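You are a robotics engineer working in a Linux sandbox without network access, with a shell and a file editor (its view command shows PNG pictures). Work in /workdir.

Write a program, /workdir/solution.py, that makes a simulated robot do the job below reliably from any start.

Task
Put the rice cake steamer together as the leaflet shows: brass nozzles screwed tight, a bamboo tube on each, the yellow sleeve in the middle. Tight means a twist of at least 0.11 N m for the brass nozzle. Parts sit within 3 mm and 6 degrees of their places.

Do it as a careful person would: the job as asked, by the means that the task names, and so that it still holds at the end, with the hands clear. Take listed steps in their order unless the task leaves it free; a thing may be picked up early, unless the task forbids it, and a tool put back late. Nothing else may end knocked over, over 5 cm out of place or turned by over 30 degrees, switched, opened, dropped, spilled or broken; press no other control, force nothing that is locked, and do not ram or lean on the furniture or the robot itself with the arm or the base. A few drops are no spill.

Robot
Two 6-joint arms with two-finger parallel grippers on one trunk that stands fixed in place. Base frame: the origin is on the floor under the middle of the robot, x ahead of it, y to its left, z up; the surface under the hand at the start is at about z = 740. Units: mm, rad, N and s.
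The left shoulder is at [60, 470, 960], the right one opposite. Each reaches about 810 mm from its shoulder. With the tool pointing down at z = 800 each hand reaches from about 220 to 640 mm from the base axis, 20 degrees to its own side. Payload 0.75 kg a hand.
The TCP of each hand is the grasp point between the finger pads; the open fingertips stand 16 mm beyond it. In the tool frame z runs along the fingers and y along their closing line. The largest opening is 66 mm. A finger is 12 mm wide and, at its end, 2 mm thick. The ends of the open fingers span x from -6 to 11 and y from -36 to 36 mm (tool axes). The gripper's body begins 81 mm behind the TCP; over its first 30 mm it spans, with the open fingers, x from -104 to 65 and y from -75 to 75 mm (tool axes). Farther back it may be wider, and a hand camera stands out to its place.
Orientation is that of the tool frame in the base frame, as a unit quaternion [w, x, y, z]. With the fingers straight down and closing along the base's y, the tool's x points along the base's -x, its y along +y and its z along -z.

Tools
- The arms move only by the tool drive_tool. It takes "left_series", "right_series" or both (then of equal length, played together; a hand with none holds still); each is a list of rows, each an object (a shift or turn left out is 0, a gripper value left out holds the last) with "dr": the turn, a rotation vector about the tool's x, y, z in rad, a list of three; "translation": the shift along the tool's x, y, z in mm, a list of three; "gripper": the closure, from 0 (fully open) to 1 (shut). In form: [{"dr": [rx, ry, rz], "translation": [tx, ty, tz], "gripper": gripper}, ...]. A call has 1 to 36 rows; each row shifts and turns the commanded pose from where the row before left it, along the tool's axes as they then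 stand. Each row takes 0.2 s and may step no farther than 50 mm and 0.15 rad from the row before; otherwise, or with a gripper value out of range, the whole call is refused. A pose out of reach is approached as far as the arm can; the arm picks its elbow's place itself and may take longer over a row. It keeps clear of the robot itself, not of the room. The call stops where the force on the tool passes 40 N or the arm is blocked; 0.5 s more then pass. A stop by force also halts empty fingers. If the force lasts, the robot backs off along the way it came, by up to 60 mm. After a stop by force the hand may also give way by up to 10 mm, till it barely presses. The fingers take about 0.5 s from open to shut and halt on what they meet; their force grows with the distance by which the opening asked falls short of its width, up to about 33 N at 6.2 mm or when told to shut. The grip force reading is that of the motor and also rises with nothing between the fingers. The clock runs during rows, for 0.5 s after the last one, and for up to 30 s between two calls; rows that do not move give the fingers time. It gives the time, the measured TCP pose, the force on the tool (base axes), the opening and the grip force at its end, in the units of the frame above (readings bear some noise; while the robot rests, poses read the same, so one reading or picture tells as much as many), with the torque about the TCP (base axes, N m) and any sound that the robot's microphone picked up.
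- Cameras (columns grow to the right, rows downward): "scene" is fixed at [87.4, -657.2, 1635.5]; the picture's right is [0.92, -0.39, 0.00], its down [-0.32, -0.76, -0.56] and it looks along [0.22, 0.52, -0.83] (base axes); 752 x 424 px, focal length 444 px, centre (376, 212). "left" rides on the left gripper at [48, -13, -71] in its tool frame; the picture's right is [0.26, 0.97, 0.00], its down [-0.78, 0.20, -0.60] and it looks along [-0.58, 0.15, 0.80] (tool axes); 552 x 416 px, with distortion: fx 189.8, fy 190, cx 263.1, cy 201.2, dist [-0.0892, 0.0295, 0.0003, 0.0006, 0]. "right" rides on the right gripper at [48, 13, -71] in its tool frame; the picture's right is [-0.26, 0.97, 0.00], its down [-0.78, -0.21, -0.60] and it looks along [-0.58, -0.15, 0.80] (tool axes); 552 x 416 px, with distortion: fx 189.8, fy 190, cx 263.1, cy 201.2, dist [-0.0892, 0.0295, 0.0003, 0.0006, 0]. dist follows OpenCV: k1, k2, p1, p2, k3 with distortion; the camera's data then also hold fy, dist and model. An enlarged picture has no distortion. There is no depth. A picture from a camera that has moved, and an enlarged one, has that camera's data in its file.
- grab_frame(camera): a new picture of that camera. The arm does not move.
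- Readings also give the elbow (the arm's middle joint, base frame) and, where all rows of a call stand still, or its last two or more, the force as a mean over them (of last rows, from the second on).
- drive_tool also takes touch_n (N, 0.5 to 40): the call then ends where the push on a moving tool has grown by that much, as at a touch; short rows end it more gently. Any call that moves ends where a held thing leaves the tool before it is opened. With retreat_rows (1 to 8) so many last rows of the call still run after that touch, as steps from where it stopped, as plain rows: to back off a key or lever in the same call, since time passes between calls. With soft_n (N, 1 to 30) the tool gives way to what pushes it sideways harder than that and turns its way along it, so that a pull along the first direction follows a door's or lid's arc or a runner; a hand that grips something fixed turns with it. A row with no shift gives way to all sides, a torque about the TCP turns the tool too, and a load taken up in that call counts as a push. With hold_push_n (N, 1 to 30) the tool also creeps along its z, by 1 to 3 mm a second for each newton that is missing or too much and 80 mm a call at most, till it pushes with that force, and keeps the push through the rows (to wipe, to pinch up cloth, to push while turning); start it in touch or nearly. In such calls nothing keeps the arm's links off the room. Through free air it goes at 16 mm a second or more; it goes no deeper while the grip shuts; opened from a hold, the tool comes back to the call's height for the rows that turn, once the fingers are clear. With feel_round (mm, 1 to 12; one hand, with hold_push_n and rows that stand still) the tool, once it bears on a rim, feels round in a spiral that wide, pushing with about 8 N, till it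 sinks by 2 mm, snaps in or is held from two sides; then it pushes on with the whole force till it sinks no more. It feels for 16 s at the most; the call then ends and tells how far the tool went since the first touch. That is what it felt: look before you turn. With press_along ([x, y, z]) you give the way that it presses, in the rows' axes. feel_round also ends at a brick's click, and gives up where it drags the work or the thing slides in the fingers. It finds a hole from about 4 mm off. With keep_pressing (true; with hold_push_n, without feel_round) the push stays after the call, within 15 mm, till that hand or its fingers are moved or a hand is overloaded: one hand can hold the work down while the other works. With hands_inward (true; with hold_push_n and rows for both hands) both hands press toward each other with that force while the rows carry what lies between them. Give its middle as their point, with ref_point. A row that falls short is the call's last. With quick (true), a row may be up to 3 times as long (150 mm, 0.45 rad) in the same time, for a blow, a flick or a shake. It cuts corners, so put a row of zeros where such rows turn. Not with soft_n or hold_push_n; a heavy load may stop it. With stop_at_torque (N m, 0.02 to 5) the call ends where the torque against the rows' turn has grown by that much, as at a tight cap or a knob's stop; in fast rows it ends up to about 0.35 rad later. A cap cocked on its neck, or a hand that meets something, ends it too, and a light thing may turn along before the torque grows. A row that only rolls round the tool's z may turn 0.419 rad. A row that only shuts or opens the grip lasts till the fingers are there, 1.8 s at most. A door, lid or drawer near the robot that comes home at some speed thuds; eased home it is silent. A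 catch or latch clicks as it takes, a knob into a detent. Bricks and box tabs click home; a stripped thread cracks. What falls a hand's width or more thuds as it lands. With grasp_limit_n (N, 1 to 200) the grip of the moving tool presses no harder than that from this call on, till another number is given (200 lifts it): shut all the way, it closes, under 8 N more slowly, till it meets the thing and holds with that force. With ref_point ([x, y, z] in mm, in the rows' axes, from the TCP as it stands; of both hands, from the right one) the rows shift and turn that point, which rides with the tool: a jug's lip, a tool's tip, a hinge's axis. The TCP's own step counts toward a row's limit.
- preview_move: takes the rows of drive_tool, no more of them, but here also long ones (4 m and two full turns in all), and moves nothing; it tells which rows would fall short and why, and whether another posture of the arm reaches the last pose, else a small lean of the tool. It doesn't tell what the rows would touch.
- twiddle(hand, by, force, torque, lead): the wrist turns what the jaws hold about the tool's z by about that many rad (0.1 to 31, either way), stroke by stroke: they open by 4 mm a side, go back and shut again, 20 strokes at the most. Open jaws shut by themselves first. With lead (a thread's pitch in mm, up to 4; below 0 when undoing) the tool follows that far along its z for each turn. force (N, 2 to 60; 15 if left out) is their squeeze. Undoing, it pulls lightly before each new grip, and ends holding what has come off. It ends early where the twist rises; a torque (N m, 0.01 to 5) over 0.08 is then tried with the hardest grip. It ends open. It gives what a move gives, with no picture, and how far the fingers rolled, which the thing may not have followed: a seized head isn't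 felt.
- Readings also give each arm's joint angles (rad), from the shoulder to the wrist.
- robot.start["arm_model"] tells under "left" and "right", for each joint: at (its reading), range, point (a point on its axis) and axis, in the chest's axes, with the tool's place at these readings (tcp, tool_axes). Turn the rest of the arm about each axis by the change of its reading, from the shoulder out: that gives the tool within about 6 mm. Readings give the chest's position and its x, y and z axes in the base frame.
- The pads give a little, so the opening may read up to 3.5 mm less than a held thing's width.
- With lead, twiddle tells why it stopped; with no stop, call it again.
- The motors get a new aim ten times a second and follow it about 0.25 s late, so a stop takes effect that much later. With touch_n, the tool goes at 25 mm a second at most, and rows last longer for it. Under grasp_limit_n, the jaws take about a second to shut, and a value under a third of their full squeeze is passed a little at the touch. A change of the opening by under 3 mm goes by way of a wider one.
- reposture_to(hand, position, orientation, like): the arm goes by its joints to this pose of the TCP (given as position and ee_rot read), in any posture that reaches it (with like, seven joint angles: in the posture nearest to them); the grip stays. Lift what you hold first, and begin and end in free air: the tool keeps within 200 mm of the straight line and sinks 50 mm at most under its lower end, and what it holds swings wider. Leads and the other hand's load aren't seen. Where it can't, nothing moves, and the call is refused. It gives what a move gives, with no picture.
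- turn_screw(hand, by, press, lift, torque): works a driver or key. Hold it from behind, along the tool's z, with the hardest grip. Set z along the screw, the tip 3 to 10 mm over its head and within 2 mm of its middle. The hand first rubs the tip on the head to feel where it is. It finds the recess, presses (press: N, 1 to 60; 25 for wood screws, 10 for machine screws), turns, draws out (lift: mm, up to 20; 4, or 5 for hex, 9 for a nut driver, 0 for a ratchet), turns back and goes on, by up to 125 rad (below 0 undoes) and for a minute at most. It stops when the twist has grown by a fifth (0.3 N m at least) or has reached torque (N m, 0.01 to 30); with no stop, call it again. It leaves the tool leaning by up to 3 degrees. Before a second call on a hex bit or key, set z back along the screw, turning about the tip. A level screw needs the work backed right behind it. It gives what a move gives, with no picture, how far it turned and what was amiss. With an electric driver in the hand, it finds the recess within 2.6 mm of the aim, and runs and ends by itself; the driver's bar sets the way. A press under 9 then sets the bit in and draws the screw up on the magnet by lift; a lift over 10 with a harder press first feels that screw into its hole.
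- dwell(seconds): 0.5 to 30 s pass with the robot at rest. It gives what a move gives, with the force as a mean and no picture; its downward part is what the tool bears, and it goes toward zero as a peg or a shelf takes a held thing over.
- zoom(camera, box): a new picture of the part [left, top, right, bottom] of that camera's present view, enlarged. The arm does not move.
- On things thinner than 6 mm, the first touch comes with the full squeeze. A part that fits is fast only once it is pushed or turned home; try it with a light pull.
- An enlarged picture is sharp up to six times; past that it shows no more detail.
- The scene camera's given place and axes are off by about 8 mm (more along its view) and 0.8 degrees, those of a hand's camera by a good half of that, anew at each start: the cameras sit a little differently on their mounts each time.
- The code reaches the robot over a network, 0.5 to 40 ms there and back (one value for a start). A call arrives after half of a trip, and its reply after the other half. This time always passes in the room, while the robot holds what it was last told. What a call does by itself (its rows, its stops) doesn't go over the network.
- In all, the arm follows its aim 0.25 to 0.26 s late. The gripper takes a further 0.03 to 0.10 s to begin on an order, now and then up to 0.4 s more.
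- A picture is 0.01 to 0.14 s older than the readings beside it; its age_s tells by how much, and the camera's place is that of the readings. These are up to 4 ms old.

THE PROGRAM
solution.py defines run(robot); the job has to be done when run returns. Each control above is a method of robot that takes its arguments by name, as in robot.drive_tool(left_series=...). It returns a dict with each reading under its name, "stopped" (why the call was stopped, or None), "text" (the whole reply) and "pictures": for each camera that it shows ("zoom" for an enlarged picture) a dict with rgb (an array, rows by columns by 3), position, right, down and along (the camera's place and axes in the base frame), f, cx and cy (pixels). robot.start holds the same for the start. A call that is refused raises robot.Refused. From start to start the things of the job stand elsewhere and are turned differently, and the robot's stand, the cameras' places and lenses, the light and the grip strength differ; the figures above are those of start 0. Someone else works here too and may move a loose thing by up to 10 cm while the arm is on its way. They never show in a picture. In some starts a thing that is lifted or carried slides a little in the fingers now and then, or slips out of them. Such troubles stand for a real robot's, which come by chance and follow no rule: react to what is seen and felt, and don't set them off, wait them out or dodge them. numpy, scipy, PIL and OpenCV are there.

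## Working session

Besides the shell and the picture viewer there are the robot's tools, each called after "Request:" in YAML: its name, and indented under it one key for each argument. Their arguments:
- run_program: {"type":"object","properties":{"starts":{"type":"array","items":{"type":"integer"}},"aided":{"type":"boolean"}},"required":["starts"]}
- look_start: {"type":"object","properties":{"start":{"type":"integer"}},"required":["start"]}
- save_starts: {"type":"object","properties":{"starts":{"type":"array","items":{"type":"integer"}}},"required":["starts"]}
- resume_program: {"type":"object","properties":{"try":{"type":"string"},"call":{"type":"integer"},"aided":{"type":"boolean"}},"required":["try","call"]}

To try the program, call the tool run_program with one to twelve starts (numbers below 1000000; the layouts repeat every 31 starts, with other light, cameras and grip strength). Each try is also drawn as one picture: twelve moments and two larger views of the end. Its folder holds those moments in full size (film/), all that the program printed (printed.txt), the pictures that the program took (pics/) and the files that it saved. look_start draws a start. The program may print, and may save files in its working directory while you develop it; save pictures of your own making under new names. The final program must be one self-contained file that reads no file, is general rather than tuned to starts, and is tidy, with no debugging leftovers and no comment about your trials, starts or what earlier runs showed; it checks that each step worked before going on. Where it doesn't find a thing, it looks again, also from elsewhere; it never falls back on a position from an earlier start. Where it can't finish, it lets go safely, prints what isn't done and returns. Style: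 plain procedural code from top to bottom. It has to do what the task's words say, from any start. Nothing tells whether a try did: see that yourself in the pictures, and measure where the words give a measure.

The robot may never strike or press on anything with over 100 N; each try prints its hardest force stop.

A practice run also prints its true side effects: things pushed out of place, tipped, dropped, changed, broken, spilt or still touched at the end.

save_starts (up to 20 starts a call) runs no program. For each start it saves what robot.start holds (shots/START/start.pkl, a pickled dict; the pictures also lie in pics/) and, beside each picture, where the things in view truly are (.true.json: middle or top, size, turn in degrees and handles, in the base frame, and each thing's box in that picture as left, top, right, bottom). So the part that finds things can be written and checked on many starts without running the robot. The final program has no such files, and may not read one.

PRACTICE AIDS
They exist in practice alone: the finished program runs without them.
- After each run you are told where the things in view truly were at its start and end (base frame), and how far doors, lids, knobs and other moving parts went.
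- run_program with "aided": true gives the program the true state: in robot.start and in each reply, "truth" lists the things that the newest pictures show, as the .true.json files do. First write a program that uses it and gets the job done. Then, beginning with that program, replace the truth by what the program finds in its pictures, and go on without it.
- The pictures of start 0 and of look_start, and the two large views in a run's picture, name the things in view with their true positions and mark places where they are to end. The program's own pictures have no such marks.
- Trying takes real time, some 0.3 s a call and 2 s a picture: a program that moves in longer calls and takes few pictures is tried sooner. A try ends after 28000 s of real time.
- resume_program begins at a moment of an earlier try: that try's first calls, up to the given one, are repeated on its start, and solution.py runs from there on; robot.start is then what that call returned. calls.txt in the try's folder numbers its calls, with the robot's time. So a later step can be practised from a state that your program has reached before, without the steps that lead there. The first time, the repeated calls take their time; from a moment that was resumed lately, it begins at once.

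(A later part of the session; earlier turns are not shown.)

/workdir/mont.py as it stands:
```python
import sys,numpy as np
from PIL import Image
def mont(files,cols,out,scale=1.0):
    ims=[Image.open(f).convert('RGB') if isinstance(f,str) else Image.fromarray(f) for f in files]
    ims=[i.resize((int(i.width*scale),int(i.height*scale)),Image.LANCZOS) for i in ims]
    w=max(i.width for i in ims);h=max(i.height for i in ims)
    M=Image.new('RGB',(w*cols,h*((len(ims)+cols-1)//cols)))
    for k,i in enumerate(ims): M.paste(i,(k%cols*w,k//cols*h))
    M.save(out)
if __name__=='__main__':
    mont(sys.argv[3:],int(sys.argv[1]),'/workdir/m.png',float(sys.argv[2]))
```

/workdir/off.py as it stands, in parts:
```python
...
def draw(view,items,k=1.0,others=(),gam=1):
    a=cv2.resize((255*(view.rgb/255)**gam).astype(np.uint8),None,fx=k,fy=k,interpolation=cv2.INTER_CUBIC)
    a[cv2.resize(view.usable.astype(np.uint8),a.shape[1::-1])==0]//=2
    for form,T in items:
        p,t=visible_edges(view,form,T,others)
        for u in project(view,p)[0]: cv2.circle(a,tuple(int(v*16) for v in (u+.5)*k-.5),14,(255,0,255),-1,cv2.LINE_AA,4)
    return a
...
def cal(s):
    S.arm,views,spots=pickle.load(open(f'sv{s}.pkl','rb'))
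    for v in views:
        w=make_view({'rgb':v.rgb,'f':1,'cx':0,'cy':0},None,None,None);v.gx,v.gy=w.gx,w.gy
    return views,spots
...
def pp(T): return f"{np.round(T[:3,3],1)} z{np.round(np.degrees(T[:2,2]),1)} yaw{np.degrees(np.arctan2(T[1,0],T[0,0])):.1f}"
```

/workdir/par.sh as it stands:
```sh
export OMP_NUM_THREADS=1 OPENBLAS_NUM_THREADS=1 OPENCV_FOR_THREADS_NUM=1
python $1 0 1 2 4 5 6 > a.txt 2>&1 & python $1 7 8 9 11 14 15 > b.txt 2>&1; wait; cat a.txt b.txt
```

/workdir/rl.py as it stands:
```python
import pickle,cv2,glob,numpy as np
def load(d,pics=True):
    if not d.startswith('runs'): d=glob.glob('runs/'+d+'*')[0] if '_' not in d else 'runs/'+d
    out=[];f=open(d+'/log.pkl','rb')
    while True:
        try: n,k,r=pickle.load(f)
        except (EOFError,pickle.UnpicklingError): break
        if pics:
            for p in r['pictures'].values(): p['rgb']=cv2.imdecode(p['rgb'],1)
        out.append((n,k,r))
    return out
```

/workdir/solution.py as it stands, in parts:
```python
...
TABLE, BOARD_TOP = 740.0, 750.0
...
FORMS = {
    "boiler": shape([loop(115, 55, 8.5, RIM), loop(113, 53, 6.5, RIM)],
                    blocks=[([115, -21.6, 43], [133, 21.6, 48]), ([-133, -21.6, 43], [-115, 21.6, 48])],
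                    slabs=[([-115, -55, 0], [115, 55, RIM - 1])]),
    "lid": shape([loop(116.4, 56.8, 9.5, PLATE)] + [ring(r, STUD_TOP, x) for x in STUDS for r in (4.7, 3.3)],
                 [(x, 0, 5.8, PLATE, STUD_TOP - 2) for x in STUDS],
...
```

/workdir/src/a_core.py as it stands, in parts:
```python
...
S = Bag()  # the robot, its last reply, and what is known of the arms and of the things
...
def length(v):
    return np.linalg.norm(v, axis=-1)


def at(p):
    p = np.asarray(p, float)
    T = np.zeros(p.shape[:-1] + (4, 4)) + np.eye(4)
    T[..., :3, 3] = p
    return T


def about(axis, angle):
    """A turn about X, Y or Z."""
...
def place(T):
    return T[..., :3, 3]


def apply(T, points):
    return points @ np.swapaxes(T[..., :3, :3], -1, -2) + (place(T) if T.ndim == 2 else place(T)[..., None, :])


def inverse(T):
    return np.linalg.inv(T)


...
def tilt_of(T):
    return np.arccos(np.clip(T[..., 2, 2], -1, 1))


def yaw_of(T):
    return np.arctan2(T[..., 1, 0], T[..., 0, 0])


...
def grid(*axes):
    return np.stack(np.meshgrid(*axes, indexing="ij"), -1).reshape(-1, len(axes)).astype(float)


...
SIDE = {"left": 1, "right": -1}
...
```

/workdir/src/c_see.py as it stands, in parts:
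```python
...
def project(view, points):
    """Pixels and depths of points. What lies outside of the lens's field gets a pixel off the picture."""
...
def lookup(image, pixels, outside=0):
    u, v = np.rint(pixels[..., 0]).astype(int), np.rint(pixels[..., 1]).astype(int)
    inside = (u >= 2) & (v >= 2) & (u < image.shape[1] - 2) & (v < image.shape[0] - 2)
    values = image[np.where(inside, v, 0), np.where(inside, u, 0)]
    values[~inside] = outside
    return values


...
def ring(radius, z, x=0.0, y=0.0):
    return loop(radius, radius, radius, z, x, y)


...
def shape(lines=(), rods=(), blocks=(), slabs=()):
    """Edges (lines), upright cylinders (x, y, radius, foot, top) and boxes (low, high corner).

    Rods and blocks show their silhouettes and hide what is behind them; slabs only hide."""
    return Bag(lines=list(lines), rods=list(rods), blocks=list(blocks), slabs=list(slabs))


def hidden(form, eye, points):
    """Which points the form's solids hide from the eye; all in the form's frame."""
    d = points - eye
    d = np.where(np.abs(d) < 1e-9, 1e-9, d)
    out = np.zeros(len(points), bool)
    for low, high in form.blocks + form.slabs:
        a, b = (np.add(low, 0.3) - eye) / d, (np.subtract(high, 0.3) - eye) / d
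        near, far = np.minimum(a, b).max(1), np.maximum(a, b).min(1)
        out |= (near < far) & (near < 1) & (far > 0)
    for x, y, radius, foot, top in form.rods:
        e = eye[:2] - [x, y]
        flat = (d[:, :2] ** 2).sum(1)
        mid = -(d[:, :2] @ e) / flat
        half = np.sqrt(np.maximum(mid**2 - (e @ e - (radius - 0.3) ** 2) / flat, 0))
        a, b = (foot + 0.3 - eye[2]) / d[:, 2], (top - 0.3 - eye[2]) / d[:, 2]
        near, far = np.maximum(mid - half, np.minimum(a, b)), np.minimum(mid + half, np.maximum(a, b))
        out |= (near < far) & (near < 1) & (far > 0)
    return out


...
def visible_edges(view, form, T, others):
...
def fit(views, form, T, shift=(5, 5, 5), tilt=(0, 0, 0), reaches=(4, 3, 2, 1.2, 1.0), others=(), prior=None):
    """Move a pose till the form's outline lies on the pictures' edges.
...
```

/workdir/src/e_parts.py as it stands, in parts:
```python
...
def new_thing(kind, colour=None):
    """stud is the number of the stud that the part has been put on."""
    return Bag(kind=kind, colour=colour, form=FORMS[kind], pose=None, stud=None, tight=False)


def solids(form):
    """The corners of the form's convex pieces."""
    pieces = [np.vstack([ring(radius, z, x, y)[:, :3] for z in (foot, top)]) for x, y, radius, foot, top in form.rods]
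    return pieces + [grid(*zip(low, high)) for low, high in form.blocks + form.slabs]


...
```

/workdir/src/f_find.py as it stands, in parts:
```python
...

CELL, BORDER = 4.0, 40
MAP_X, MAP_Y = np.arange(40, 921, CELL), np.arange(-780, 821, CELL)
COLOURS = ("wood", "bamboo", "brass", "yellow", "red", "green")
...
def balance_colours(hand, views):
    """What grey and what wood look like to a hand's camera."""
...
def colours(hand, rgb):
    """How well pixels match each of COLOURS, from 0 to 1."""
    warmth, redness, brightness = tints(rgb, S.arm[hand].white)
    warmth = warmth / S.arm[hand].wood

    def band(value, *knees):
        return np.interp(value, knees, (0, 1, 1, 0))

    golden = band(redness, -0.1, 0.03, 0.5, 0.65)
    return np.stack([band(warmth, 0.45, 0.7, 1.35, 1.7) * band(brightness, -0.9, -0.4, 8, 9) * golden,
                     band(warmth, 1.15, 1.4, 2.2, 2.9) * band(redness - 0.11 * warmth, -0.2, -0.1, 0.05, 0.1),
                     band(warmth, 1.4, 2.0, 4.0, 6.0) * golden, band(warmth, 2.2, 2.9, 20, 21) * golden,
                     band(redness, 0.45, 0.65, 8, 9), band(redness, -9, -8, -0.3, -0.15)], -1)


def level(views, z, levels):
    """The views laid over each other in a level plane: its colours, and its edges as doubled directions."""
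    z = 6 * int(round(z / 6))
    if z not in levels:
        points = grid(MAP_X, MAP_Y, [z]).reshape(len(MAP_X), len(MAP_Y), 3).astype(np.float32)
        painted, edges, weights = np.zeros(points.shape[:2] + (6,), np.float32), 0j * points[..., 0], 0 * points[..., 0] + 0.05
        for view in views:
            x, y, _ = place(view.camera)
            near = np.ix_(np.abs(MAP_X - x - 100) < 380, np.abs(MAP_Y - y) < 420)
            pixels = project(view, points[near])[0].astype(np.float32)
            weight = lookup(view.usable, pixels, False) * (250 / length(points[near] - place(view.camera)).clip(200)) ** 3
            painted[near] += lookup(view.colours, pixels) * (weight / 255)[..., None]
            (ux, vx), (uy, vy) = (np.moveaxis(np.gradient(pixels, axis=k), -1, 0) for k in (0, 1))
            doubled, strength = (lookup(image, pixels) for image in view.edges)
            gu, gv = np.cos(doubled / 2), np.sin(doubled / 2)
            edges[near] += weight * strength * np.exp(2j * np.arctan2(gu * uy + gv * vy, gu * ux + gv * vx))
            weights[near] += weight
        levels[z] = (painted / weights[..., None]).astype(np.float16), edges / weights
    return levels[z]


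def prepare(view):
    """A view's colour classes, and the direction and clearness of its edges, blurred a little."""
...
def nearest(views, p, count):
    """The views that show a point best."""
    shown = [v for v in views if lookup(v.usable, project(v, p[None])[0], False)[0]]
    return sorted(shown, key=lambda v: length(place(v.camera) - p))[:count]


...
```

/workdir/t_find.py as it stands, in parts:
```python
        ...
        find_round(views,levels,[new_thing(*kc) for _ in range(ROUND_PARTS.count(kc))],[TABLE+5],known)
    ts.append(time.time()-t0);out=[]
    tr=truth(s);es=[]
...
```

```bash
cd /workdir; sed -i 's/CELL, BORDER = 4.0, 40/CELL, BORDER = 4.0, 50/; s/np.arange(40, 921, CELL), np.arange(-780, 821, CELL)/np.arange(0, 961, CELL), np.arange(-820, 861, CELL)/' src/f_find.py; sed -i 's/v.gx,v.gy=w.gx,w.gy/v.gx,v.gy,v.faint=w.gx,w.gy,w.faint/' off.py; sh par.sh t_find.py
```

```text
0 [ 2. 16. 28.] 11 b48 l58[BAD lid [ 485.  -123.5  735.2] z[-3.7 -0.7] yaw87.5 true [468.0, 167.0, 764.0] -91.0 0] s52 s58 s62 t56 t49 t49 n57 n56 n40 n57 t58
1 [ 1. 17. 34.] 11 b40 l50 s53 s41 s49 t50 t26[BAD tube [328.9 464.  750.4] z[-4.2 -2.2] yaw-0.1 true [501.0, -90.0, 754.0] -156.0 90] t15[BAD tube [315.1 461.5 760.3] z[57.   1.2] yaw1.3 true [501.0, -90.0, 754.0] -156.0 90] n50 n25[BAD nozzle [309.3 194.9 763.9] z[  3.2 -44. ] yaw90.5 true [309.0, 190.0, 757.0] -71.0 0] n19[BAD nozzle [ 409.3 -285.9  760.1] z[-53.5  -5.3] yaw-1.2 true [309.0, 190.0, 757.0] -71.0 0] n58 t46
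2 [ 1. 17. 41.] 11 b41 l49 s56 s50 s51 t56 t54 t51 n55 n49 n22[BAD nozzle [269.8 285.7 771.5] z[ 3.5 -0.5] yaw-180.0 true [273.0, 273.0, 757.0] -99.0 0] n57 t41
4 [ 2. 19. 41.] 11 b50 l49 s55 s47 s49 t56 t53 t57 n57(T18/16) n38 n28[BAD nozzle [393.5 418.  767.7] z[49.7  5.3] yaw-179.9 true [401.0, 425.0, 764.0] 128.0 23] n40 t56
5 [ 1. 16. 34.] 11 b31 l45 s56(T90/90) s50 s36 t65 t51 t42 n49 n25[BAD nozzle [346.5 506.2 746.4] z[ -9.3 -22.8] yaw-120.2 true [347.0, 509.0, 757.0] -134.0 0] n29[BAD nozzle [314.9 242.4 740.7] z[-3.7  0.5] yaw0.0 true [313.0, 243.0, 762.0] 77.0 18] n53 t28[BAD tube board [ 470.3 -276.8  733.9] z[0. 0.] yaw-89.2 true [466.0, -273.0, 756.0] -89.0 0]
6 [ 1. 17. 40.] 11 b36 l58[BAD lid [439.   74.5 736.2] z[-0.9 -2.2] yaw96.2 true [383.0, 534.0, 761.0] 175.0 6] s42 s49 s10[BAD sleeve [591.3 -93.2 762.1] z[-55.3  15. ] yaw164.6 true [576.0, -90.0, 767.0] 174.0 0] t43 t42 t36 n45 n26[BAD nozzle [272.3 397.7 767.6] z[-1.1  2.6] yaw-180.0 true [275.0, 409.0, 757.0] -169.0 0] n27 n41 t42
7 [ 2. 18. 41.] 11 b44 l58[BAD lid [594.  140.5 737.9] z[-6.8  0. ] yaw89.9 true [517.0, 443.0, 764.0] -84.0 0] s46 s53 s40 t60 t51 t54 n45 n43 n30[BAD nozzle [ 687.8 -624.   763.9] z[49.5 -4.6] yaw179.9 true [329.0, 247.0, 757.0] -171.0 0] n53 t64
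8 [ 1. 16. 32.] 11 b40 l36[BAD lid [507.4 -23.2 742.5] z[-4.6 -0. ] yaw95.5 true [494.0, 313.0, 764.0] -81.0 0] s47 s44 s47 t38 t26 t11[BAD tube [ 328.4 -488.9  759.9] z[57.1  4.4] yaw-174.8 true [339.0, -505.0, 754.0] -180.0 90] n35 n34 n31[BAD nozzle [318.5 305.7 764. ] z[-0.1 45.3] yaw-90.0 true [312.0, 318.0, 763.0] 179.0 21] n48 t56
9 [ 2. 18. 41.] 11 b44 l57[BAD lid [576.1  13.1 736.8] z[-6.6  0.7] yaw81.9 true [525.0, 339.0, 764.0] -91.0 0] s40 s37 s9[BAD sleeve [ 332.9 -105.5  749.6] z[ 0.6 -1.2] yaw0.0 true [333.0, -102.0, 759.0] -151.0 90] t49 t48 t48 n43 n36 n36 n59 t54
11 [ 2. 20. 41.] 11 b48 l54 s53 s47 s41 t53 t50 t21 n55[BAD nozzle [458.5 355.1 744.4] z[ 5.8 20. ] yaw60.0 true [452.0, 366.0, 763.0] 14.0 21] n54 n53 n59 t57
14 [ 2. 17. 35.] 11 b50 l54 s55 s59 s63 t64 t52 t14[BAD tube [ 353.  -157.7  757.1] z[17.8 54.4] yaw71.9 true [356.0, -138.0, 805.0] 23.0 0] n57 n56 n35[BAD nozzle [ 689.5 -623.6  763.9] z[47.8 -8.7] yaw179.5 true [442.0, 114.0, 757.0] -125.0 0] n67 t57
15 [ 2. 16. 35.] 11 b47 l44 s56 s55 s34 t56 t45 t45 n50 n40 n39(T14/15) n43 t45
```

```bash
cd /workdir; cat > t_lv.py <<'EOF'
exec(open('off.py').read())
ims=[]
for s,z,p in ((1,756,(501,-90,754)),(6,756,(275,409,750)),(9,756,(333,-102,759)),(14,756,(442,114,750))):
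    views,spots=cal(s)
    for h in SIDE: balance_colours(h,views)
    for v in views: prepare(v)
    pa,e=level(views,z,{});a=(pa[...,[2,1,3]].astype(float)*255).clip(0,255).astype(np.uint8)[50:-50,50:-50][::-1,::-1]
    ims.append(cv2.resize(a,(640,282)))
    for v in nearest(views,np.array(p,float),3):
        u=project(v,np.array(p,float))[0];x,y=np.clip(u.astype(int)-[40,70],0,[552-80,416-141])
        ims.append(np.hstack([cv2.resize(i[y:y+141,x:x+80],None,fx=2,fy=2) for i in (v.rgb,v.colours[...,[2,1,3]])]))
rows=[np.hstack(ims[i:i+4]) for i in range(0,len(ims),4)]
mont(rows,1,'m.png')
EOF
python t_lv.py
```

```text
(no output)
```

View /workdir/m.png

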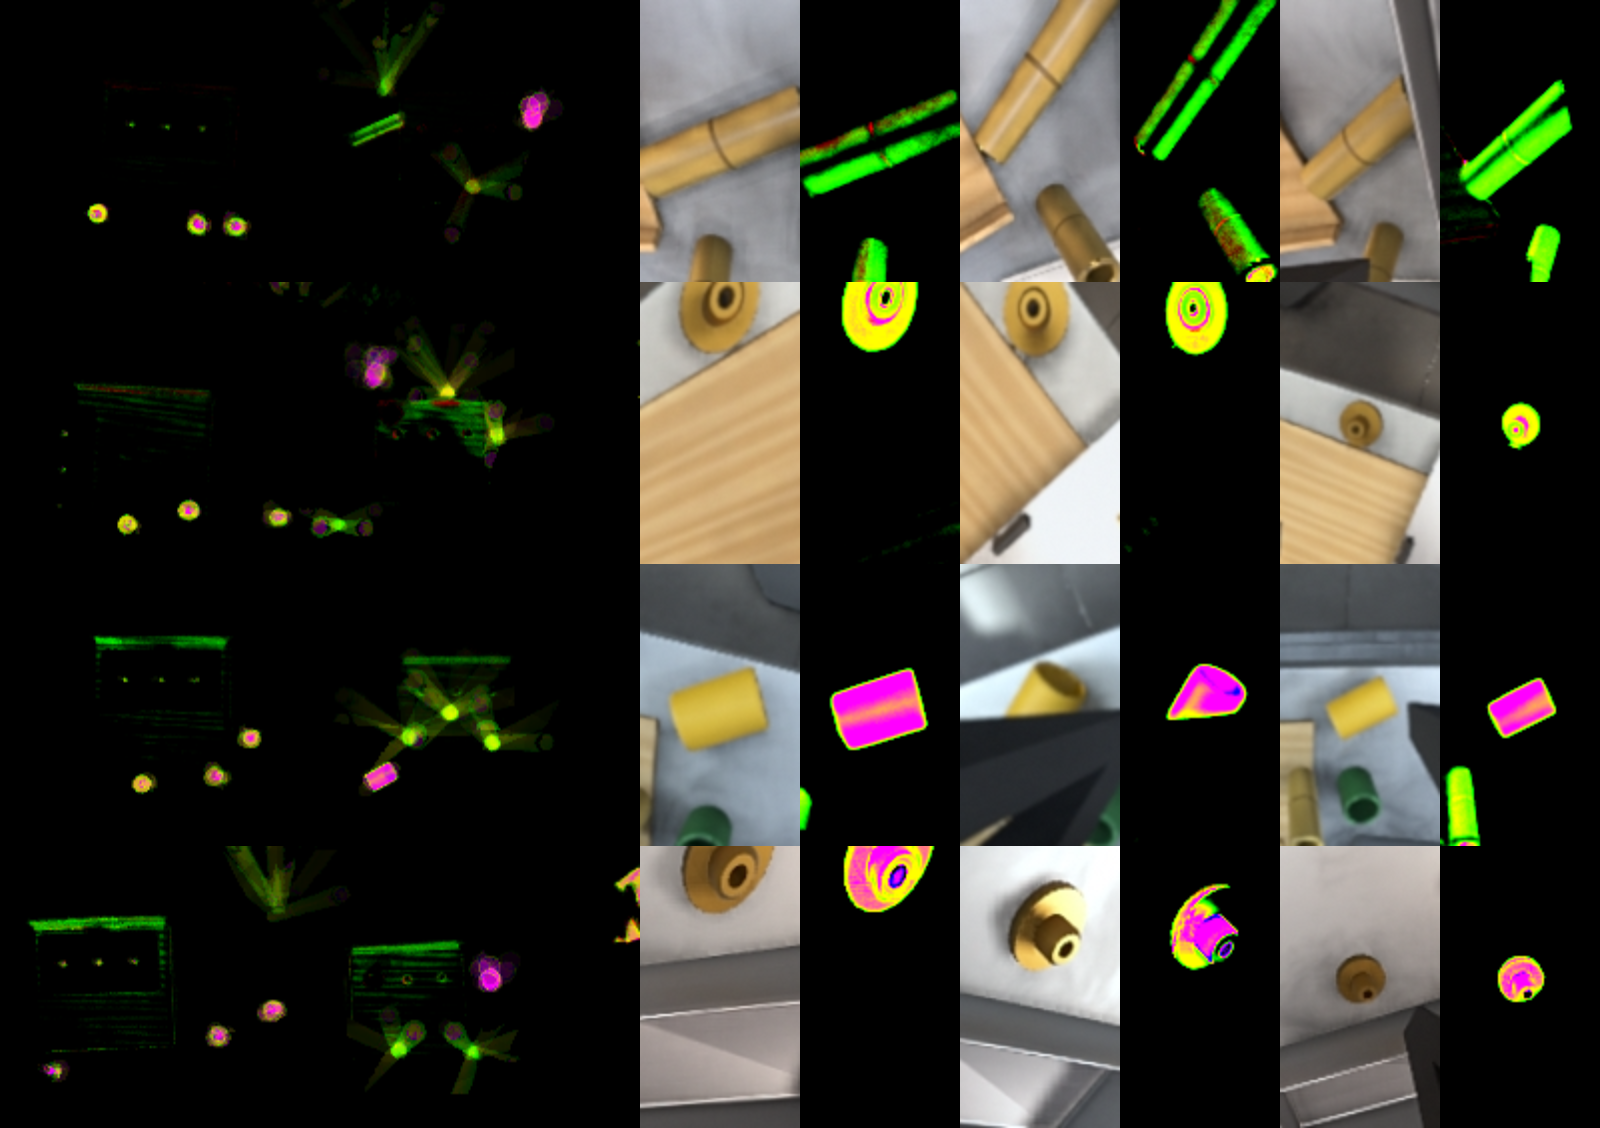

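```bash
cd /workdir; python - <<'EOF'
s=open('src/f_find.py').read()
a=s.index('def level(views');s=s[:a]+'''def overlay(views, z, sample):
    """The weighted mean of what the views show in a level plane."""
    points = grid(MAP_X, MAP_Y, [z]).reshape(len(MAP_X), len(MAP_Y), 3)
    total, weights = None, np.full(points.shape[:2] + (1,), 0.05, np.float32)
    for view in views:
        x, y, _ = place(view.camera)
        near = tuple(slice(*np.searchsorted(axis, [c - 360, c + 360])) for axis, c in ((MAP_X, x + 120), (MAP_Y, y)))
        pixels = project(view, points[near])[0].astype(np.float32)
        weight = lookup(view.usable, pixels, False) * (250 / length(points[near] - place(view.camera)).clip(200)) ** 3
        values = sample(view, pixels) * weight[..., None].astype(np.float32)
        total = np.zeros(points.shape[:2] + values.shape[2:], values.dtype) if total is None else total
        total[near] += values
        weights[near] += weight[..., None]
    return total / weights


def colour_maps(views, top):
    """For each height up to top, in steps of LAYER: how well each of COLOURS shows there."""
    classes = {id(view): (255 * colours(view.hand, view.rgb)).astype(np.uint8) for view in views}
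    return np.array([overlay(views, z, lambda view, pixels: lookup(classes[id(view)], pixels)).astype(np.uint8)
                     for z in np.arange(TABLE + LAYER, top, LAYER)])


def edge_map(views, z):
    """The edges in a level plane, as complex numbers with twice the direction across them."""
    def sample(view, pixels):
        fine = cv2.resize(pixels, None, fx=2, fy=2)
        gx, gy = (cv2.remap(g, fine, None, cv2.INTER_LINEAR).astype(np.float32) for g in (view.gx, view.gy))
        du, dv = np.moveaxis(cv2.Sobel(fine, -1, 0, 1) + np.complex64(1j) * cv2.Sobel(fine, -1, 1, 0), -1, 0)[..., None]
        doubled = ((gx * du + gy * dv) ** 2).sum(2) / (np.abs(du * dv.conj()) + 1e-6)[..., 0]
        doubled /= np.abs(doubled) + np.float32(1.5 * view.faint) ** 2
        return cv2.GaussianBlur(np.dstack([doubled.real, doubled.imag]), (0, 0), 1.4)[::2, ::2]

    return overlay(views, z, sample) @ [1, 1j]


def moved(image, offset):
    """The inner part of a map, as seen from an offset."""
    i, j = BORDER + int(round(offset[0] / CELL)), BORDER + int(round(offset[1] / CELL))
    return image[i:i + len(MAP_X) - 2 * BORDER, j:j + len(MAP_Y) - 2 * BORDER]


def peaks(scores, poses, count, apart):
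    """The best scores and poses, given a map of scores for each pose at the origin."""
    scores = np.array(scores, np.float32)
    best, which, found = scores.max(0), scores.argmax(0), []
    x, y = MAP_X[BORDER:-BORDER, None], MAP_Y[None, BORDER:-BORDER]
    for _ in range(count):
        i, j = np.unravel_index(best.argmax(), best.shape)
        found.append((best[i, j], at([x[i, 0], y[0, j], 0]) @ poses[which[i, j]]))
        best[np.hypot(x - x[i, 0], y - y[0, j]) < apart] = -9
    return found


def best_first(results):
    return sorted(results, key=lambda result: -result[0])


def flat_guesses(views, wood, kind, feet):
    """Poses at which the outer edge of a boiler, a lid or a board shows."""
    rim, found = FORMS[kind].lines[0], []
    rim = rim[np.abs(rim[:, 3:5]).max(1) > 0.99999][::3]
    for foot in feet:
        edges = edge_map(views, foot + rim[0, 2])
        poses, scores = at(foot * Z) @ about(Z, np.radians(np.arange(0, 180, 3))), []
        for T in poses:
            facing = (edges * np.exp(-2j * yaw_of(T))).real.astype(np.float32)
            score = sum(moved(facing, p) * float(ty**2 - tx**2) for p, (tx, ty) in zip(apply(T, rim[:, :3]), rim[:, 3:5]))
            if "board" in kind:
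                score += sum(moved(wood, 0.94 * p) - moved(wood, 1.08 * p) for p in apply(T, rim[:, :3]))
            scores.append(score / len(rim))
        found += peaks(scores, poses, 3, 60)
    return [T for _, T in best_first(found)]


def resting_poses(kind, tilts, yaws):
    """A round part over the origin, tilted and turned, with its lowest point at height 0."""
    poses = np.array([about(Z, np.radians(yaw)) @ about(Y, np.radians(tilt)) @ at(-HEIGHT[kind] / 3 * Z)
                      for tilt in tilts for yaw in (yaws if tilt % 180 else [0])])
    return at(-apply(poses, np.vstack(solids(FORMS[kind])))[..., 2:].min(1) * Z) @ poses


def round_guesses(layers, kind, feet, count):
    """Poses at which a round part is filled with its colour, but not what lies beside it."""
    def rings(grow, beyond):
        return np.vstack([ring(radius + grow, z)[::4, :3] for _, _, radius, foot, top in FORMS[kind].rods
                          for z in np.linspace(foot - beyond, top + beyond, int((top - foot) / 16) + 2)])

    def mean_at(points):
        heights = np.clip(np.rint((points[:, 2] - TABLE) / LAYER).astype(int) - 1, 0, len(layers) - 1)
        return sum(moved(layers[k], p) for k, p in zip(heights, points)) / len(points)

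    found = []
    for foot in feet:
        for tilt in (0,) if kind == "nozzle" else (0, 90):
            poses, scores = at(foot * Z) @ resting_poses(kind, [tilt], range(0, 180, 12)), []
            for T in poses:
                hull = cv2.convexHull(apply(T, np.vstack(solids(FORMS[kind])))[:, :2].astype(np.float32))
                beside = [p for p in apply(T, np.vstack([rings(8, -3), rings(-4, 9)]))
                          if cv2.pointPolygonTest(hull, p[:2].tolist(), True) < -5]
                scores.append(mean_at(apply(T, rings(-4, -3))) - 0.6 * mean_at(np.array(beside)))
            found += peaks(scores, poses, count, 26)
    return best_first(found)


def nearest(views, p, count):
    """The views that show a point best."""
    shown = [v for v in views if lookup(v.usable, project(v, p[None])[0], False)[0]]
    return sorted(shown, key=lambda v: length(place(v.camera) - p))[:count]


def best_fit(views, kind, poses, tilt, others):
    """The share and the pose of the best of several fits, each from its own first guess."""
    views = nearest(views, apply(poses[0], np.vstack(solids(FORMS[kind]))).mean(0), 6 if kind in HEIGHT else 10)
    fits = [fit(views, FORMS[kind], T, (5, 5, 6), tilt, (6, 4, 2.5, 1.5), others) for T in poses]
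    return best_first((share, T) for T, share, _ in fits)[0]


def clashes(kind, T, others):
    """Whether a round part would share its place with another thing."""
    core = apply(T, grid((-6, 0, 6), (-6, 0, 6), np.linspace(5, HEIGHT[kind] - 5, 8)))
    return any(inside(o.form, apply(inverse(o.pose), core)).any() for o in others)


def find_flat(views, wood, thing, feet, others):
    kind, results = thing.kind, [(0, None)]
    guesses = flat_guesses(views, wood, kind, feet)
    if kind == "lid":
        guesses = [T for T in guesses if place(T)[2] > TABLE + 30 or length(place(T) - place(S.boiler.pose)) > 100]
    for T in guesses[:4 if kind == "lid" else 2]:
        if "board" in kind:
            poses = T @ about(Z, np.radians((0, 180) if kind == "nozzle board" else (0, 90, 180, 270)))
        else:
            poses = T @ about(X, np.array((0, -0.1, 0.1) if kind == "lid" else (0,)))
        results.append(best_fit(views, kind, poses, (4, 4, 3) if kind == "lid" else (0, 0, 3), others))
    thing.share, thing.pose = best_first(results)[0]


def fit_nozzle(views, guess, others):
    """A nozzle may stand, lean on an edge, or lie."""
    share, T = best_fit(views, "nozzle", [guess], (4, 4, 0), others)
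    for tilts, step, enough in (((20,), 60, 0.52), ((90, 119, 180), 30, 0.3)):
        if share < enough:
            poses = at(place(guess) - 4 * Z) @ resting_poses("nozzle", tilts, range(0, 360, step))
            share, T = best_first([(share, T), best_fit(views, "nozzle", poses, (8, 8, 8), others)])[0]
    return share, T


def find_round(views, painted, things, feet, others):
    """Find the loose round parts. The surest guesses take their places first."""
    results, others = [], list(others)
    for thing in things:
        thing.pose, thing.share = None, 0
    for kind, colour in dict.fromkeys((t.kind, t.colour) for t in things):
        wanted = [t for t in things if t.colour == colour]
        layers = painted[..., COLOURS.index(colour)] / np.float32(255)
        for filled, guess in round_guesses(layers, kind, feet, 3 * len(wanted) + 1):
            if filled < 0.12 or clashes(kind, guess, others):
                continue
            if kind == "nozzle":
                share, T = fit_nozzle(views, guess, others)
            else:
                share, T = best_fit(views, kind, [guess], (4, 4, 8 * (tilt_of(guess) > 1)), others)
            results.append((share * filled**0.3, share, T, wanted))
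            thing = next((t for t in wanted if t.pose is None), None)
            if share > 0.4 and not clashes(kind, T, others):
                thing.pose, thing.share = T, share
                others.append(thing)
                if thing is wanted[-1]:
                    break
    for _, share, T, wanted in best_first(results):
        thing = next((t for t in wanted if t.pose is None), None)
        if thing and not clashes(thing.kind, T, others):
            thing.pose, thing.share = T, share
            others.append(thing)
'''
s=s.replace("CELL, BORDER = 4.0, 50","CELL, LAYER, BORDER = 4.0, 8.0, 50")
open('src/f_find.py','w').write(s)
s=open('src/c_see.py').read()
s=s.replace('''def hidden(form''','''def inside(form, points):
    """Which points lie in the form's solids."""
    out = np.zeros(len(points), bool)
    for low, high in form.blocks + form.slabs:
        out |= ((points > low) & (points < high)).all(1)
    for x, y, radius, foot, top in form.rods:
        out |= (length(points[:, :2] - [x, y]) < radius) & (points[:, 2] > foot) & (points[:, 2] < top)
    return out


def hidden(form''')
open('src/c_see.py','w').write(s)
s=open('t_find.py').read()
a=s.index('    for v in views: prepare');b=s.index('    ts.append(time.time()-t0);out')
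s=s[:a]+'''    painted=colour_maps(views,865);wood=painted[0,...,0]/np.float32(255);known=[];ts.append(time.time()-t0)
    for kind,feet in (('boiler',[TABLE]),('lid',[TABLE,TABLE+10]),('nozzle board',[TABLE]),('tube board',[TABLE])):
        t=new_thing(kind);find_flat(views,wood,t,feet,[k for k in known if 'board' not in k.kind]);known.append(t);S.boiler=known[0]
    ts.append(time.time()-t0);boards=known[2:];known=known[:2];th=[new_thing(*kc) for kc in ROUND_PARTS]
    find_round(views,painted,th,[TABLE+5],known);known+=[t for t in th if t.pose is not None]
'''+s[b:]
open('t_find.py','w').write(s)
EOF
sh par.sh t_find.py
```

```text
0 [ 6. 18. 20.] 11 b49 l54 s52 s58 s62 t56 t49 t50 n51 n55 n56 n57 t57
1 [ 5. 17. 21.] 11 b46 l51 s53 s41 s49 t50 t48 t37(T88/90) n46(T18/20) n49 n51 n58 t26[BAD tube board [489.9 300.  736.9] z[ 0. -0.] yaw84.2 true [460.0, -255.0, 756.0] -90.0 0]
2 [ 4. 16. 26.] 11 b41 l49 s56 s50 s51 t51 t56 t54 n54 n55 n40 n57 t47
4 [ 4. 18. 37.] 11 b51 l49 s55 s47 s49 t56 t53 t57 n52 n37(T19/23) n27[BAD nozzle [378.8 140.3 760.2] z[ 37.4 -28.3] yaw149.1 true [378.0, 137.0, 762.0] -132.0 16] n53 t57
5 [ 5. 18. 29.] 11 b47 l45 s56(T90/90) s49 s42 t51 t43 t65 n50 n43 n25[BAD nozzle [329.3 246.6 755. ] z[-56.1 -11.3] yaw-173.9 true [313.0, 243.0, 762.0] 77.0 18] n53 t23[BAD tube board [ 408.8 -277.   734.3] z[ 0. -0.] yaw-90.0 true [466.0, -273.0, 756.0] -89.0 0]
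6 [ 5. 14. 37.] 11 b36 l44(T5/6) s42 s49 s37 t42 t42 t36 n49 n53 n28 n46 t39
7 [ 6. 19. 39.] 11 b44 l46 s46 s52 s40 t53 t60 t48 n45 n43 n27[BAD nozzle [334.1 533.1 768.7] z[ 0.4 -2.3] yaw-180.0 true [342.0, 541.0, 767.0] 129.0 0] n54 t62
8 [ 5. 17. 31.] 11 b40 l30 s47 s44 s47 t58(T91/90) t40 t26 n34 n35 n35(T17/21) n47 t30[BAD tube board [ 408.9 -328.8  741.7] z[-0.  0.] yaw89.9 true [397.0, -324.0, 756.0] -89.0 0]
9 [ 5. 17. 30.] 11 b45 l49 s40 s37 s53(T92/90) t51 t48 t48 n43 n36 n36 n61 t54
11 [ 4. 17. 19.] 11 b48 l54 s53 s47 s37 t52 t52 t54 n56[BAD nozzle [458.5 355.1 744.4] z[ 5.8 20. ] yaw60.0 true [452.0, 366.0, 763.0] 14.0 21] n54 n53 n59 t33[BAD tube board [521.3 163.7 737.1] z[-0. -0.] yaw165.0 true [455.0, -346.0, 756.0] -91.0 0]
14 [ 5. 16. 38.] 11 b50 l54 s55 s59 s62 t52 t64 t56 n57 n56 n35[BAD nozzle [ 689.8 -623.8  763.8] z[48.  -7.7] yaw179.5 true [442.0, 114.0, 757.0] -125.0 0] n67 t52
15 [ 5. 18. 33.] 11 b50 l44 s56 s52 s36 t56 t44 t43 n50 n41(T17/15) n39 n41 t45
```

```bash
cd /workdir; cat > t_n.py <<'EOF'
exec(open('off.py').read())
ims=[]
for s,p in ((14,(442,114)),(7,(342,541)),(5,(313,243)),(4,(378,137))):
    views,spots=cal(s)
    for h in SIDE: balance_colours(h,views)
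    painted=colour_maps(views,800);layers=painted[...,2]/np.float32(255)
    G=round_guesses(layers,'nozzle',[745],10);print(s,[(round(float(f),2),place(T)[:2].tolist()) for f,T in G])
    f,g=min(G,key=lambda r:length(place(r[1])[:2]-p))
    sh,T=best_fit(views,'nozzle',[g],(4,4,0),[]);print('  up',sh.round(2),pp(T));sh2,T2=fit_nozzle(views,g,[]);print('  any',sh2.round(2),pp(T2))
    for v in nearest(views,place(g)+[0,0,12],6):
        u=project(v,place(g)+[0,0,12])[0];x,y=np.clip(u.astype(int)-35,0,[552-70,416-70]);ims.append(draw(v,[(FORMS['nozzle'],T2)],4)[4*y:4*y+280,4*x:4*x+280])
    ims+=[ims[-1]*0]*(-len(ims)%6)
mont(ims,6,'m.png')
EOF
python t_n.py
```

```text
14 [(0.75, [436.0, 116.0]), (0.72, [496.0, -324.0]), (0.7, [384.0, 224.0]), (0.59, [592.0, -600.0]), (0.52, [700.0, -620.0]), (0.43, [660.0, -620.0]), (0.43, [312.0, 556.0]), (0.37, [688.0, -596.0]), (0.35, [360.0, -140.0]), (0.33, [524.0, -316.0])]
  up 0.57 [436.3 114.9 739.2] z[-0.5 -0.2] yaw-0.0
  any 0.57 [436.3 114.9 739.2] z[-0.5 -0.2] yaw-0.0
7 [(0.92, [388.0, 460.0]), (0.69, [356.0, 168.0]), (0.65, [324.0, 248.0]), (0.57, [588.0, -600.0]), (0.56, [332.0, 532.0]), (0.53, [696.0, -616.0]), (0.48, [332.0, 156.0]), (0.42, [664.0, -620.0]), (0.32, [684.0, -592.0]), (0.31, [312.0, -128.0])]
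  up 0.17 [331.9 533.  745.7] z[-1.5  1.1] yaw0.0
  any 0.27 [334.1 533.1 768.7] z[ 0.4 -2.3] yaw-180.0
5 [(0.81, [388.0, 48.0]), (0.74, [340.0, -292.0]), (0.66, [348.0, 504.0]), (0.57, [320.0, 244.0]), (0.39, [320.0, -312.0]), (0.36, [336.0, -120.0]), (0.34, [372.0, -176.0]), (0.25, [352.0, -316.0]), (0.23, [316.0, -280.0]), (0.21, [484.0, 16.0])]
  up 0.22 [315.3 242.9 743.9] z[6.3 5.3] yaw-0.3
  any 0.25 [329.3 246.6 755. ] z[-56.1 -11.3] yaw-173.9
4 [(0.86, [404.0, 416.0]), (0.83, [380.0, -272.0]), (0.79, [400.0, 304.0]), (0.62, [388.0, 140.0]), (0.44, [488.0, -316.0]), (0.33, [684.0, -220.0]), (0.24, [396.0, -248.0]), (0.22, [484.0, -184.0]), (0.18, [368.0, -248.0]), (0.17, [704.0, -200.0])]
  up 0.24 [385.  135.7 744. ] z[1.2 4.6] yaw-0.1
  any 0.27 [378.8 140.3 760.2] z[ 37.4 -28.3] yaw149.1
```

View /workdir/m.png

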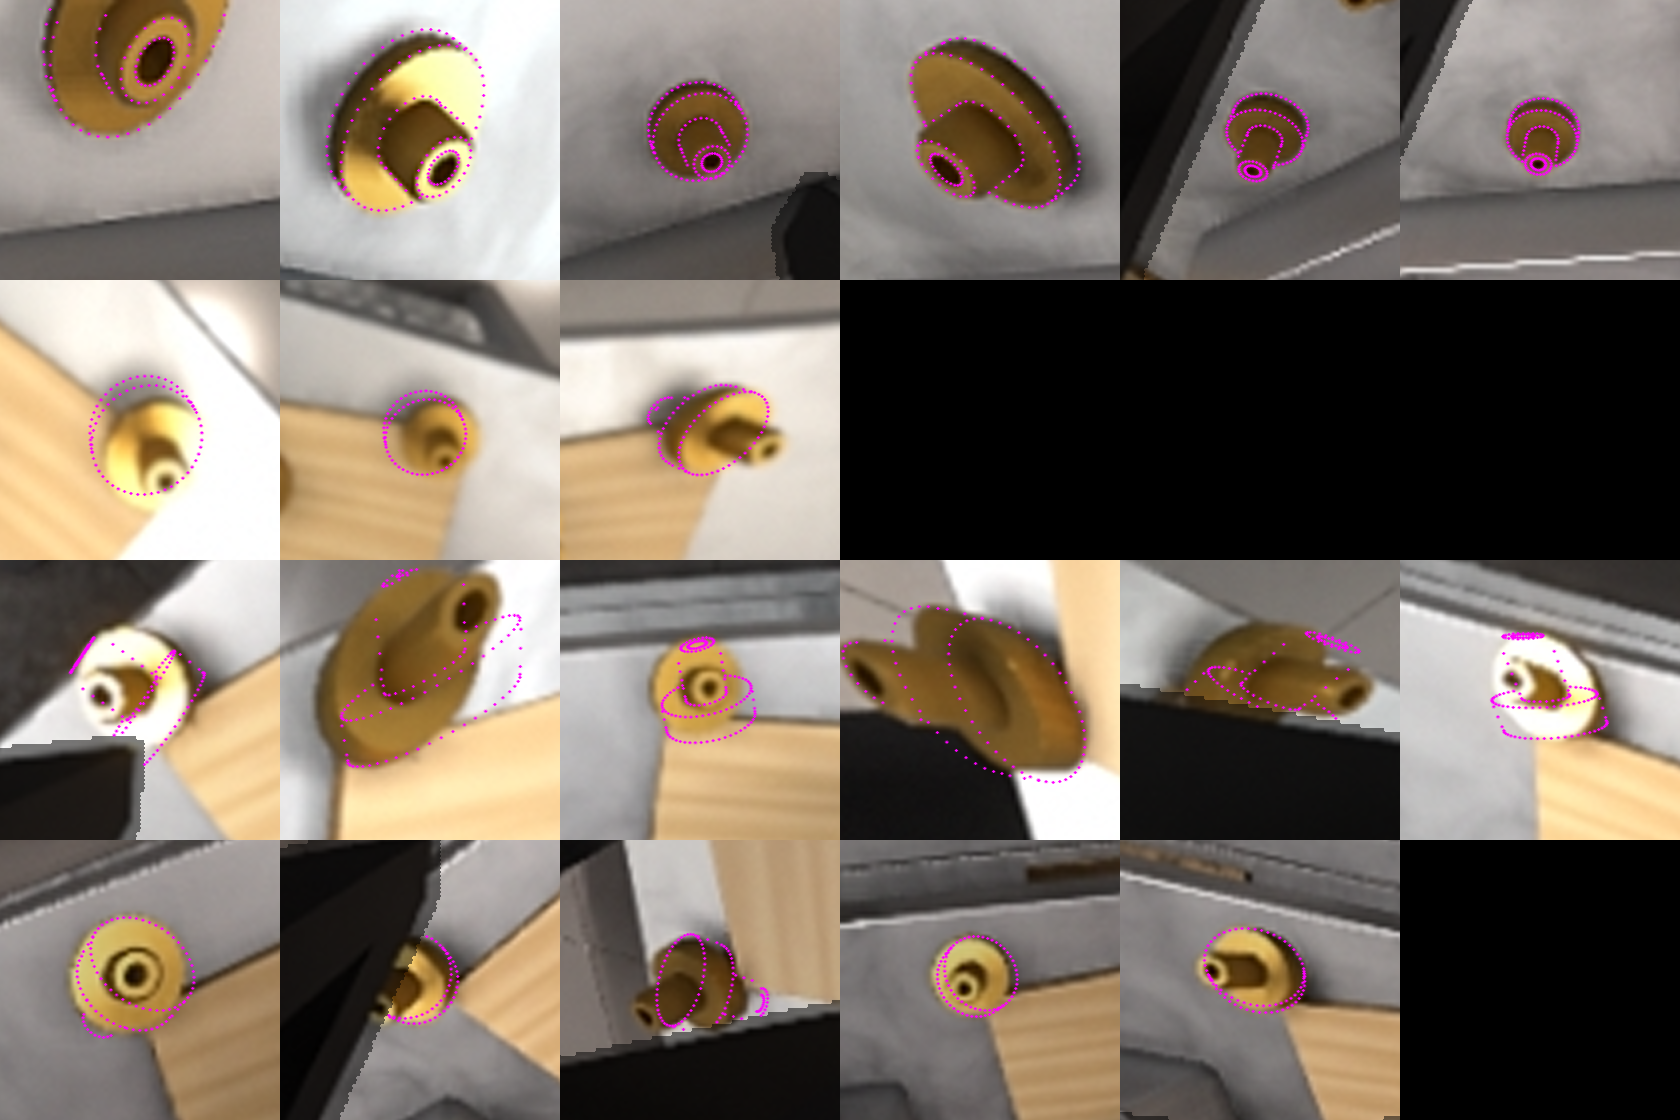

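```bash
cd /workdir; python - <<'EOF'
s=open('src/c_see.py').read()
s+='''

def scan(views, form, poses, shifts, step, others=(), count=2):
    """The poses whose outlines lie best on the pictures' edges, each tried at all the shifts (step mm apart)."""
    scores = np.zeros((len(poses), len(shifts)))
    for view in views:
        doubled = ((view.gx + np.complex64(1j) * view.gy) ** 2).sum(2)
        doubled *= view.usable / (np.abs(doubled) + np.float32(1.5 * view.faint) ** 2)
        blur = np.clip(0.35 * step * view.f[0] / project(view, place(poses[0]))[1], 0.7, 12)
        field = cv2.GaussianBlur(np.dstack([doubled.real, doubled.imag]), (0, 0), blur).view(np.complex64)[..., 0]
        field *= max(1, blur / 2)
        for score, T in zip(scores, poses):
            points, tangents = visible_edges(view, form, T, others)
            few = slice(0, None, len(points) // 70 + 1)
            along = (project(view, points[few] + 0.1 * tangents[few])[0] - project(view, points[few])[0]) @ [1, 1j]
            found = lookup(field, project(view, points[few] + shifts[:, None])[0])
            score -= (found * np.exp(-2j * np.angle(along))).real.sum(1) / (len(along) + 15)
    return [at(shifts[scores[k].argmax()]) @ poses[k] for k in np.argsort(-scores.max(1))[:count]]
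'''
open('src/c_see.py','w').write(s)
s=open('src/f_find.py').read()
a=s.index('def best_fit');b=s.index('def clashes')
s=s[:a]+'''def best_fit(views, kind, poses, tilt, others):
    """The share and the pose of the best fit near any of the guessed poses."""
    views = nearest(views, apply(poses[0], np.vstack(solids(FORMS[kind]))).mean(0), 6 if kind in HEIGHT else 10)
    across = np.arange(-12, 13, 3)
    poses = scan(views, FORMS[kind], poses, grid(across, across, (-8, -4, 0, 4, 8)), 3, others)
    fits = [fit(views, FORMS[kind], T, (4, 4, 4), tilt, (4, 3, 2, 1.5), others) for T in poses]
    return best_first((share, T) for T, share, _ in fits)[0]


'''+s[b:]
s=s.replace('''    if kind == "lid":
        guesses = [T for T in guesses if place(T)[2] > TABLE + 30 or length(place(T) - place(S.boiler.pose)) > 100]
    for T in guesses[:4 if kind == "lid" else 2]:''','''    rivals = [o for o in others if ("board" in o.kind) == ("board" in kind)]
    guesses = [T for T in guesses if place(T)[2] > TABLE + 30 or all(length(place(T) - place(o.pose)) > 110 for o in rivals)]
    for T in guesses[:3]:''').replace("found += peaks(scores, poses, 3, 60)","found += peaks(scores, poses, 8, 35)")
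s=s.replace("band(brightness, -0.9, -0.4, 8, 9) * golden,","band(brightness, -0.9, -0.4, 8, 9) * (redness > -0.1),")
s=s.replace("(((20,), 60, 0.52), ((90, 119, 180), 30, 0.3))","(((11, 21), 45, 0.55), ((90, 119, 180), 24, 0.3))").replace("at(place(guess) - 4 * Z)","at(place(guess) - 3 * Z)")
open('src/f_find.py','w').write(s)
s=open('t_find.py').read()
s=s.replace("[k for k in known if 'board' not in k.kind]","list(known)")
open('t_find.py','w').write(s)
EOF
sh par.sh t_find.py
```

```text
0 [ 5. 18. 20.] 11 b48 l54 s52 s58 s61 t56 t52 t52 n50 n55 n57 n58 t57
1 [ 4. 17. 22.] 11 b46 l50 s53 s42 s49 t55 t48 t42(T88/90) n55(T20/20) n49 n52 n58 t49
2 [ 5. 19. 23.] 11 b43 l50 s56 s50 s51 t54 t57 t54 n54 n55 n53 n55 t47
4 [ 5. 22. 28.] 11 b48 l49 s54 s47 s49 t56 t53 t57 n45(T22/23) n52 n58(T18/16) n54 t57
5 [ 5. 20. 24.] 11 b49 l45 s56(T90/90) s49 s44 t51 t53 t66 n49 n43 n43(T18/18) n58 t57
6 [ 5. 17. 28.] 11 b35 l20[BAD lid [ 362.3 -213.2  734.1] z[ 0.9 -0.8] yaw89.6 true [383.0, 534.0, 761.0] 175.0 6] s42 s49 s40 t43 t38 t36 n49 n53 n40[BAD nozzle [290.1 102.2 738.2] z[6.9 3.9] yaw0.1 true [288.0, 106.0, 757.0] 85.0 0] n36 t39
7 [ 5. 17. 24.] 11 b44 l47 s48 s52 s41 t53 t60 t54 n45 n44 n41 n54 t61
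8 [ 4. 17. 29.] 11 b39 l31 s46 s44 s47 t47 t42 t58(T91/90) n40 n38 n38(T21/21) n38 t48
9 [ 5. 19. 32.] 11 b45 l49 s40 s37 s53(T91/90) t52 t48 t49 n43 n36 n38 n61 t54
11 [ 5. 22. 27.] 11 b48 l54 s52 s47 s43 t51 t52 t54 n56[BAD nozzle [458.5 355.1 744.4] z[ 5.5 20. ] yaw90.0 true [452.0, 366.0, 763.0] 14.0 21] n54 n53 n59 t59
14 [ 5. 19. 30.] 11 b47 l54 s56 s59 s62 t52 t64 t57 n57 n56 n48 n67 t53
15 [ 4. 17. 24.] 11 b49 l44 s56 s53 s37 t56 t46 t45 n42 n50 n41(T16/15) n41 t45
```

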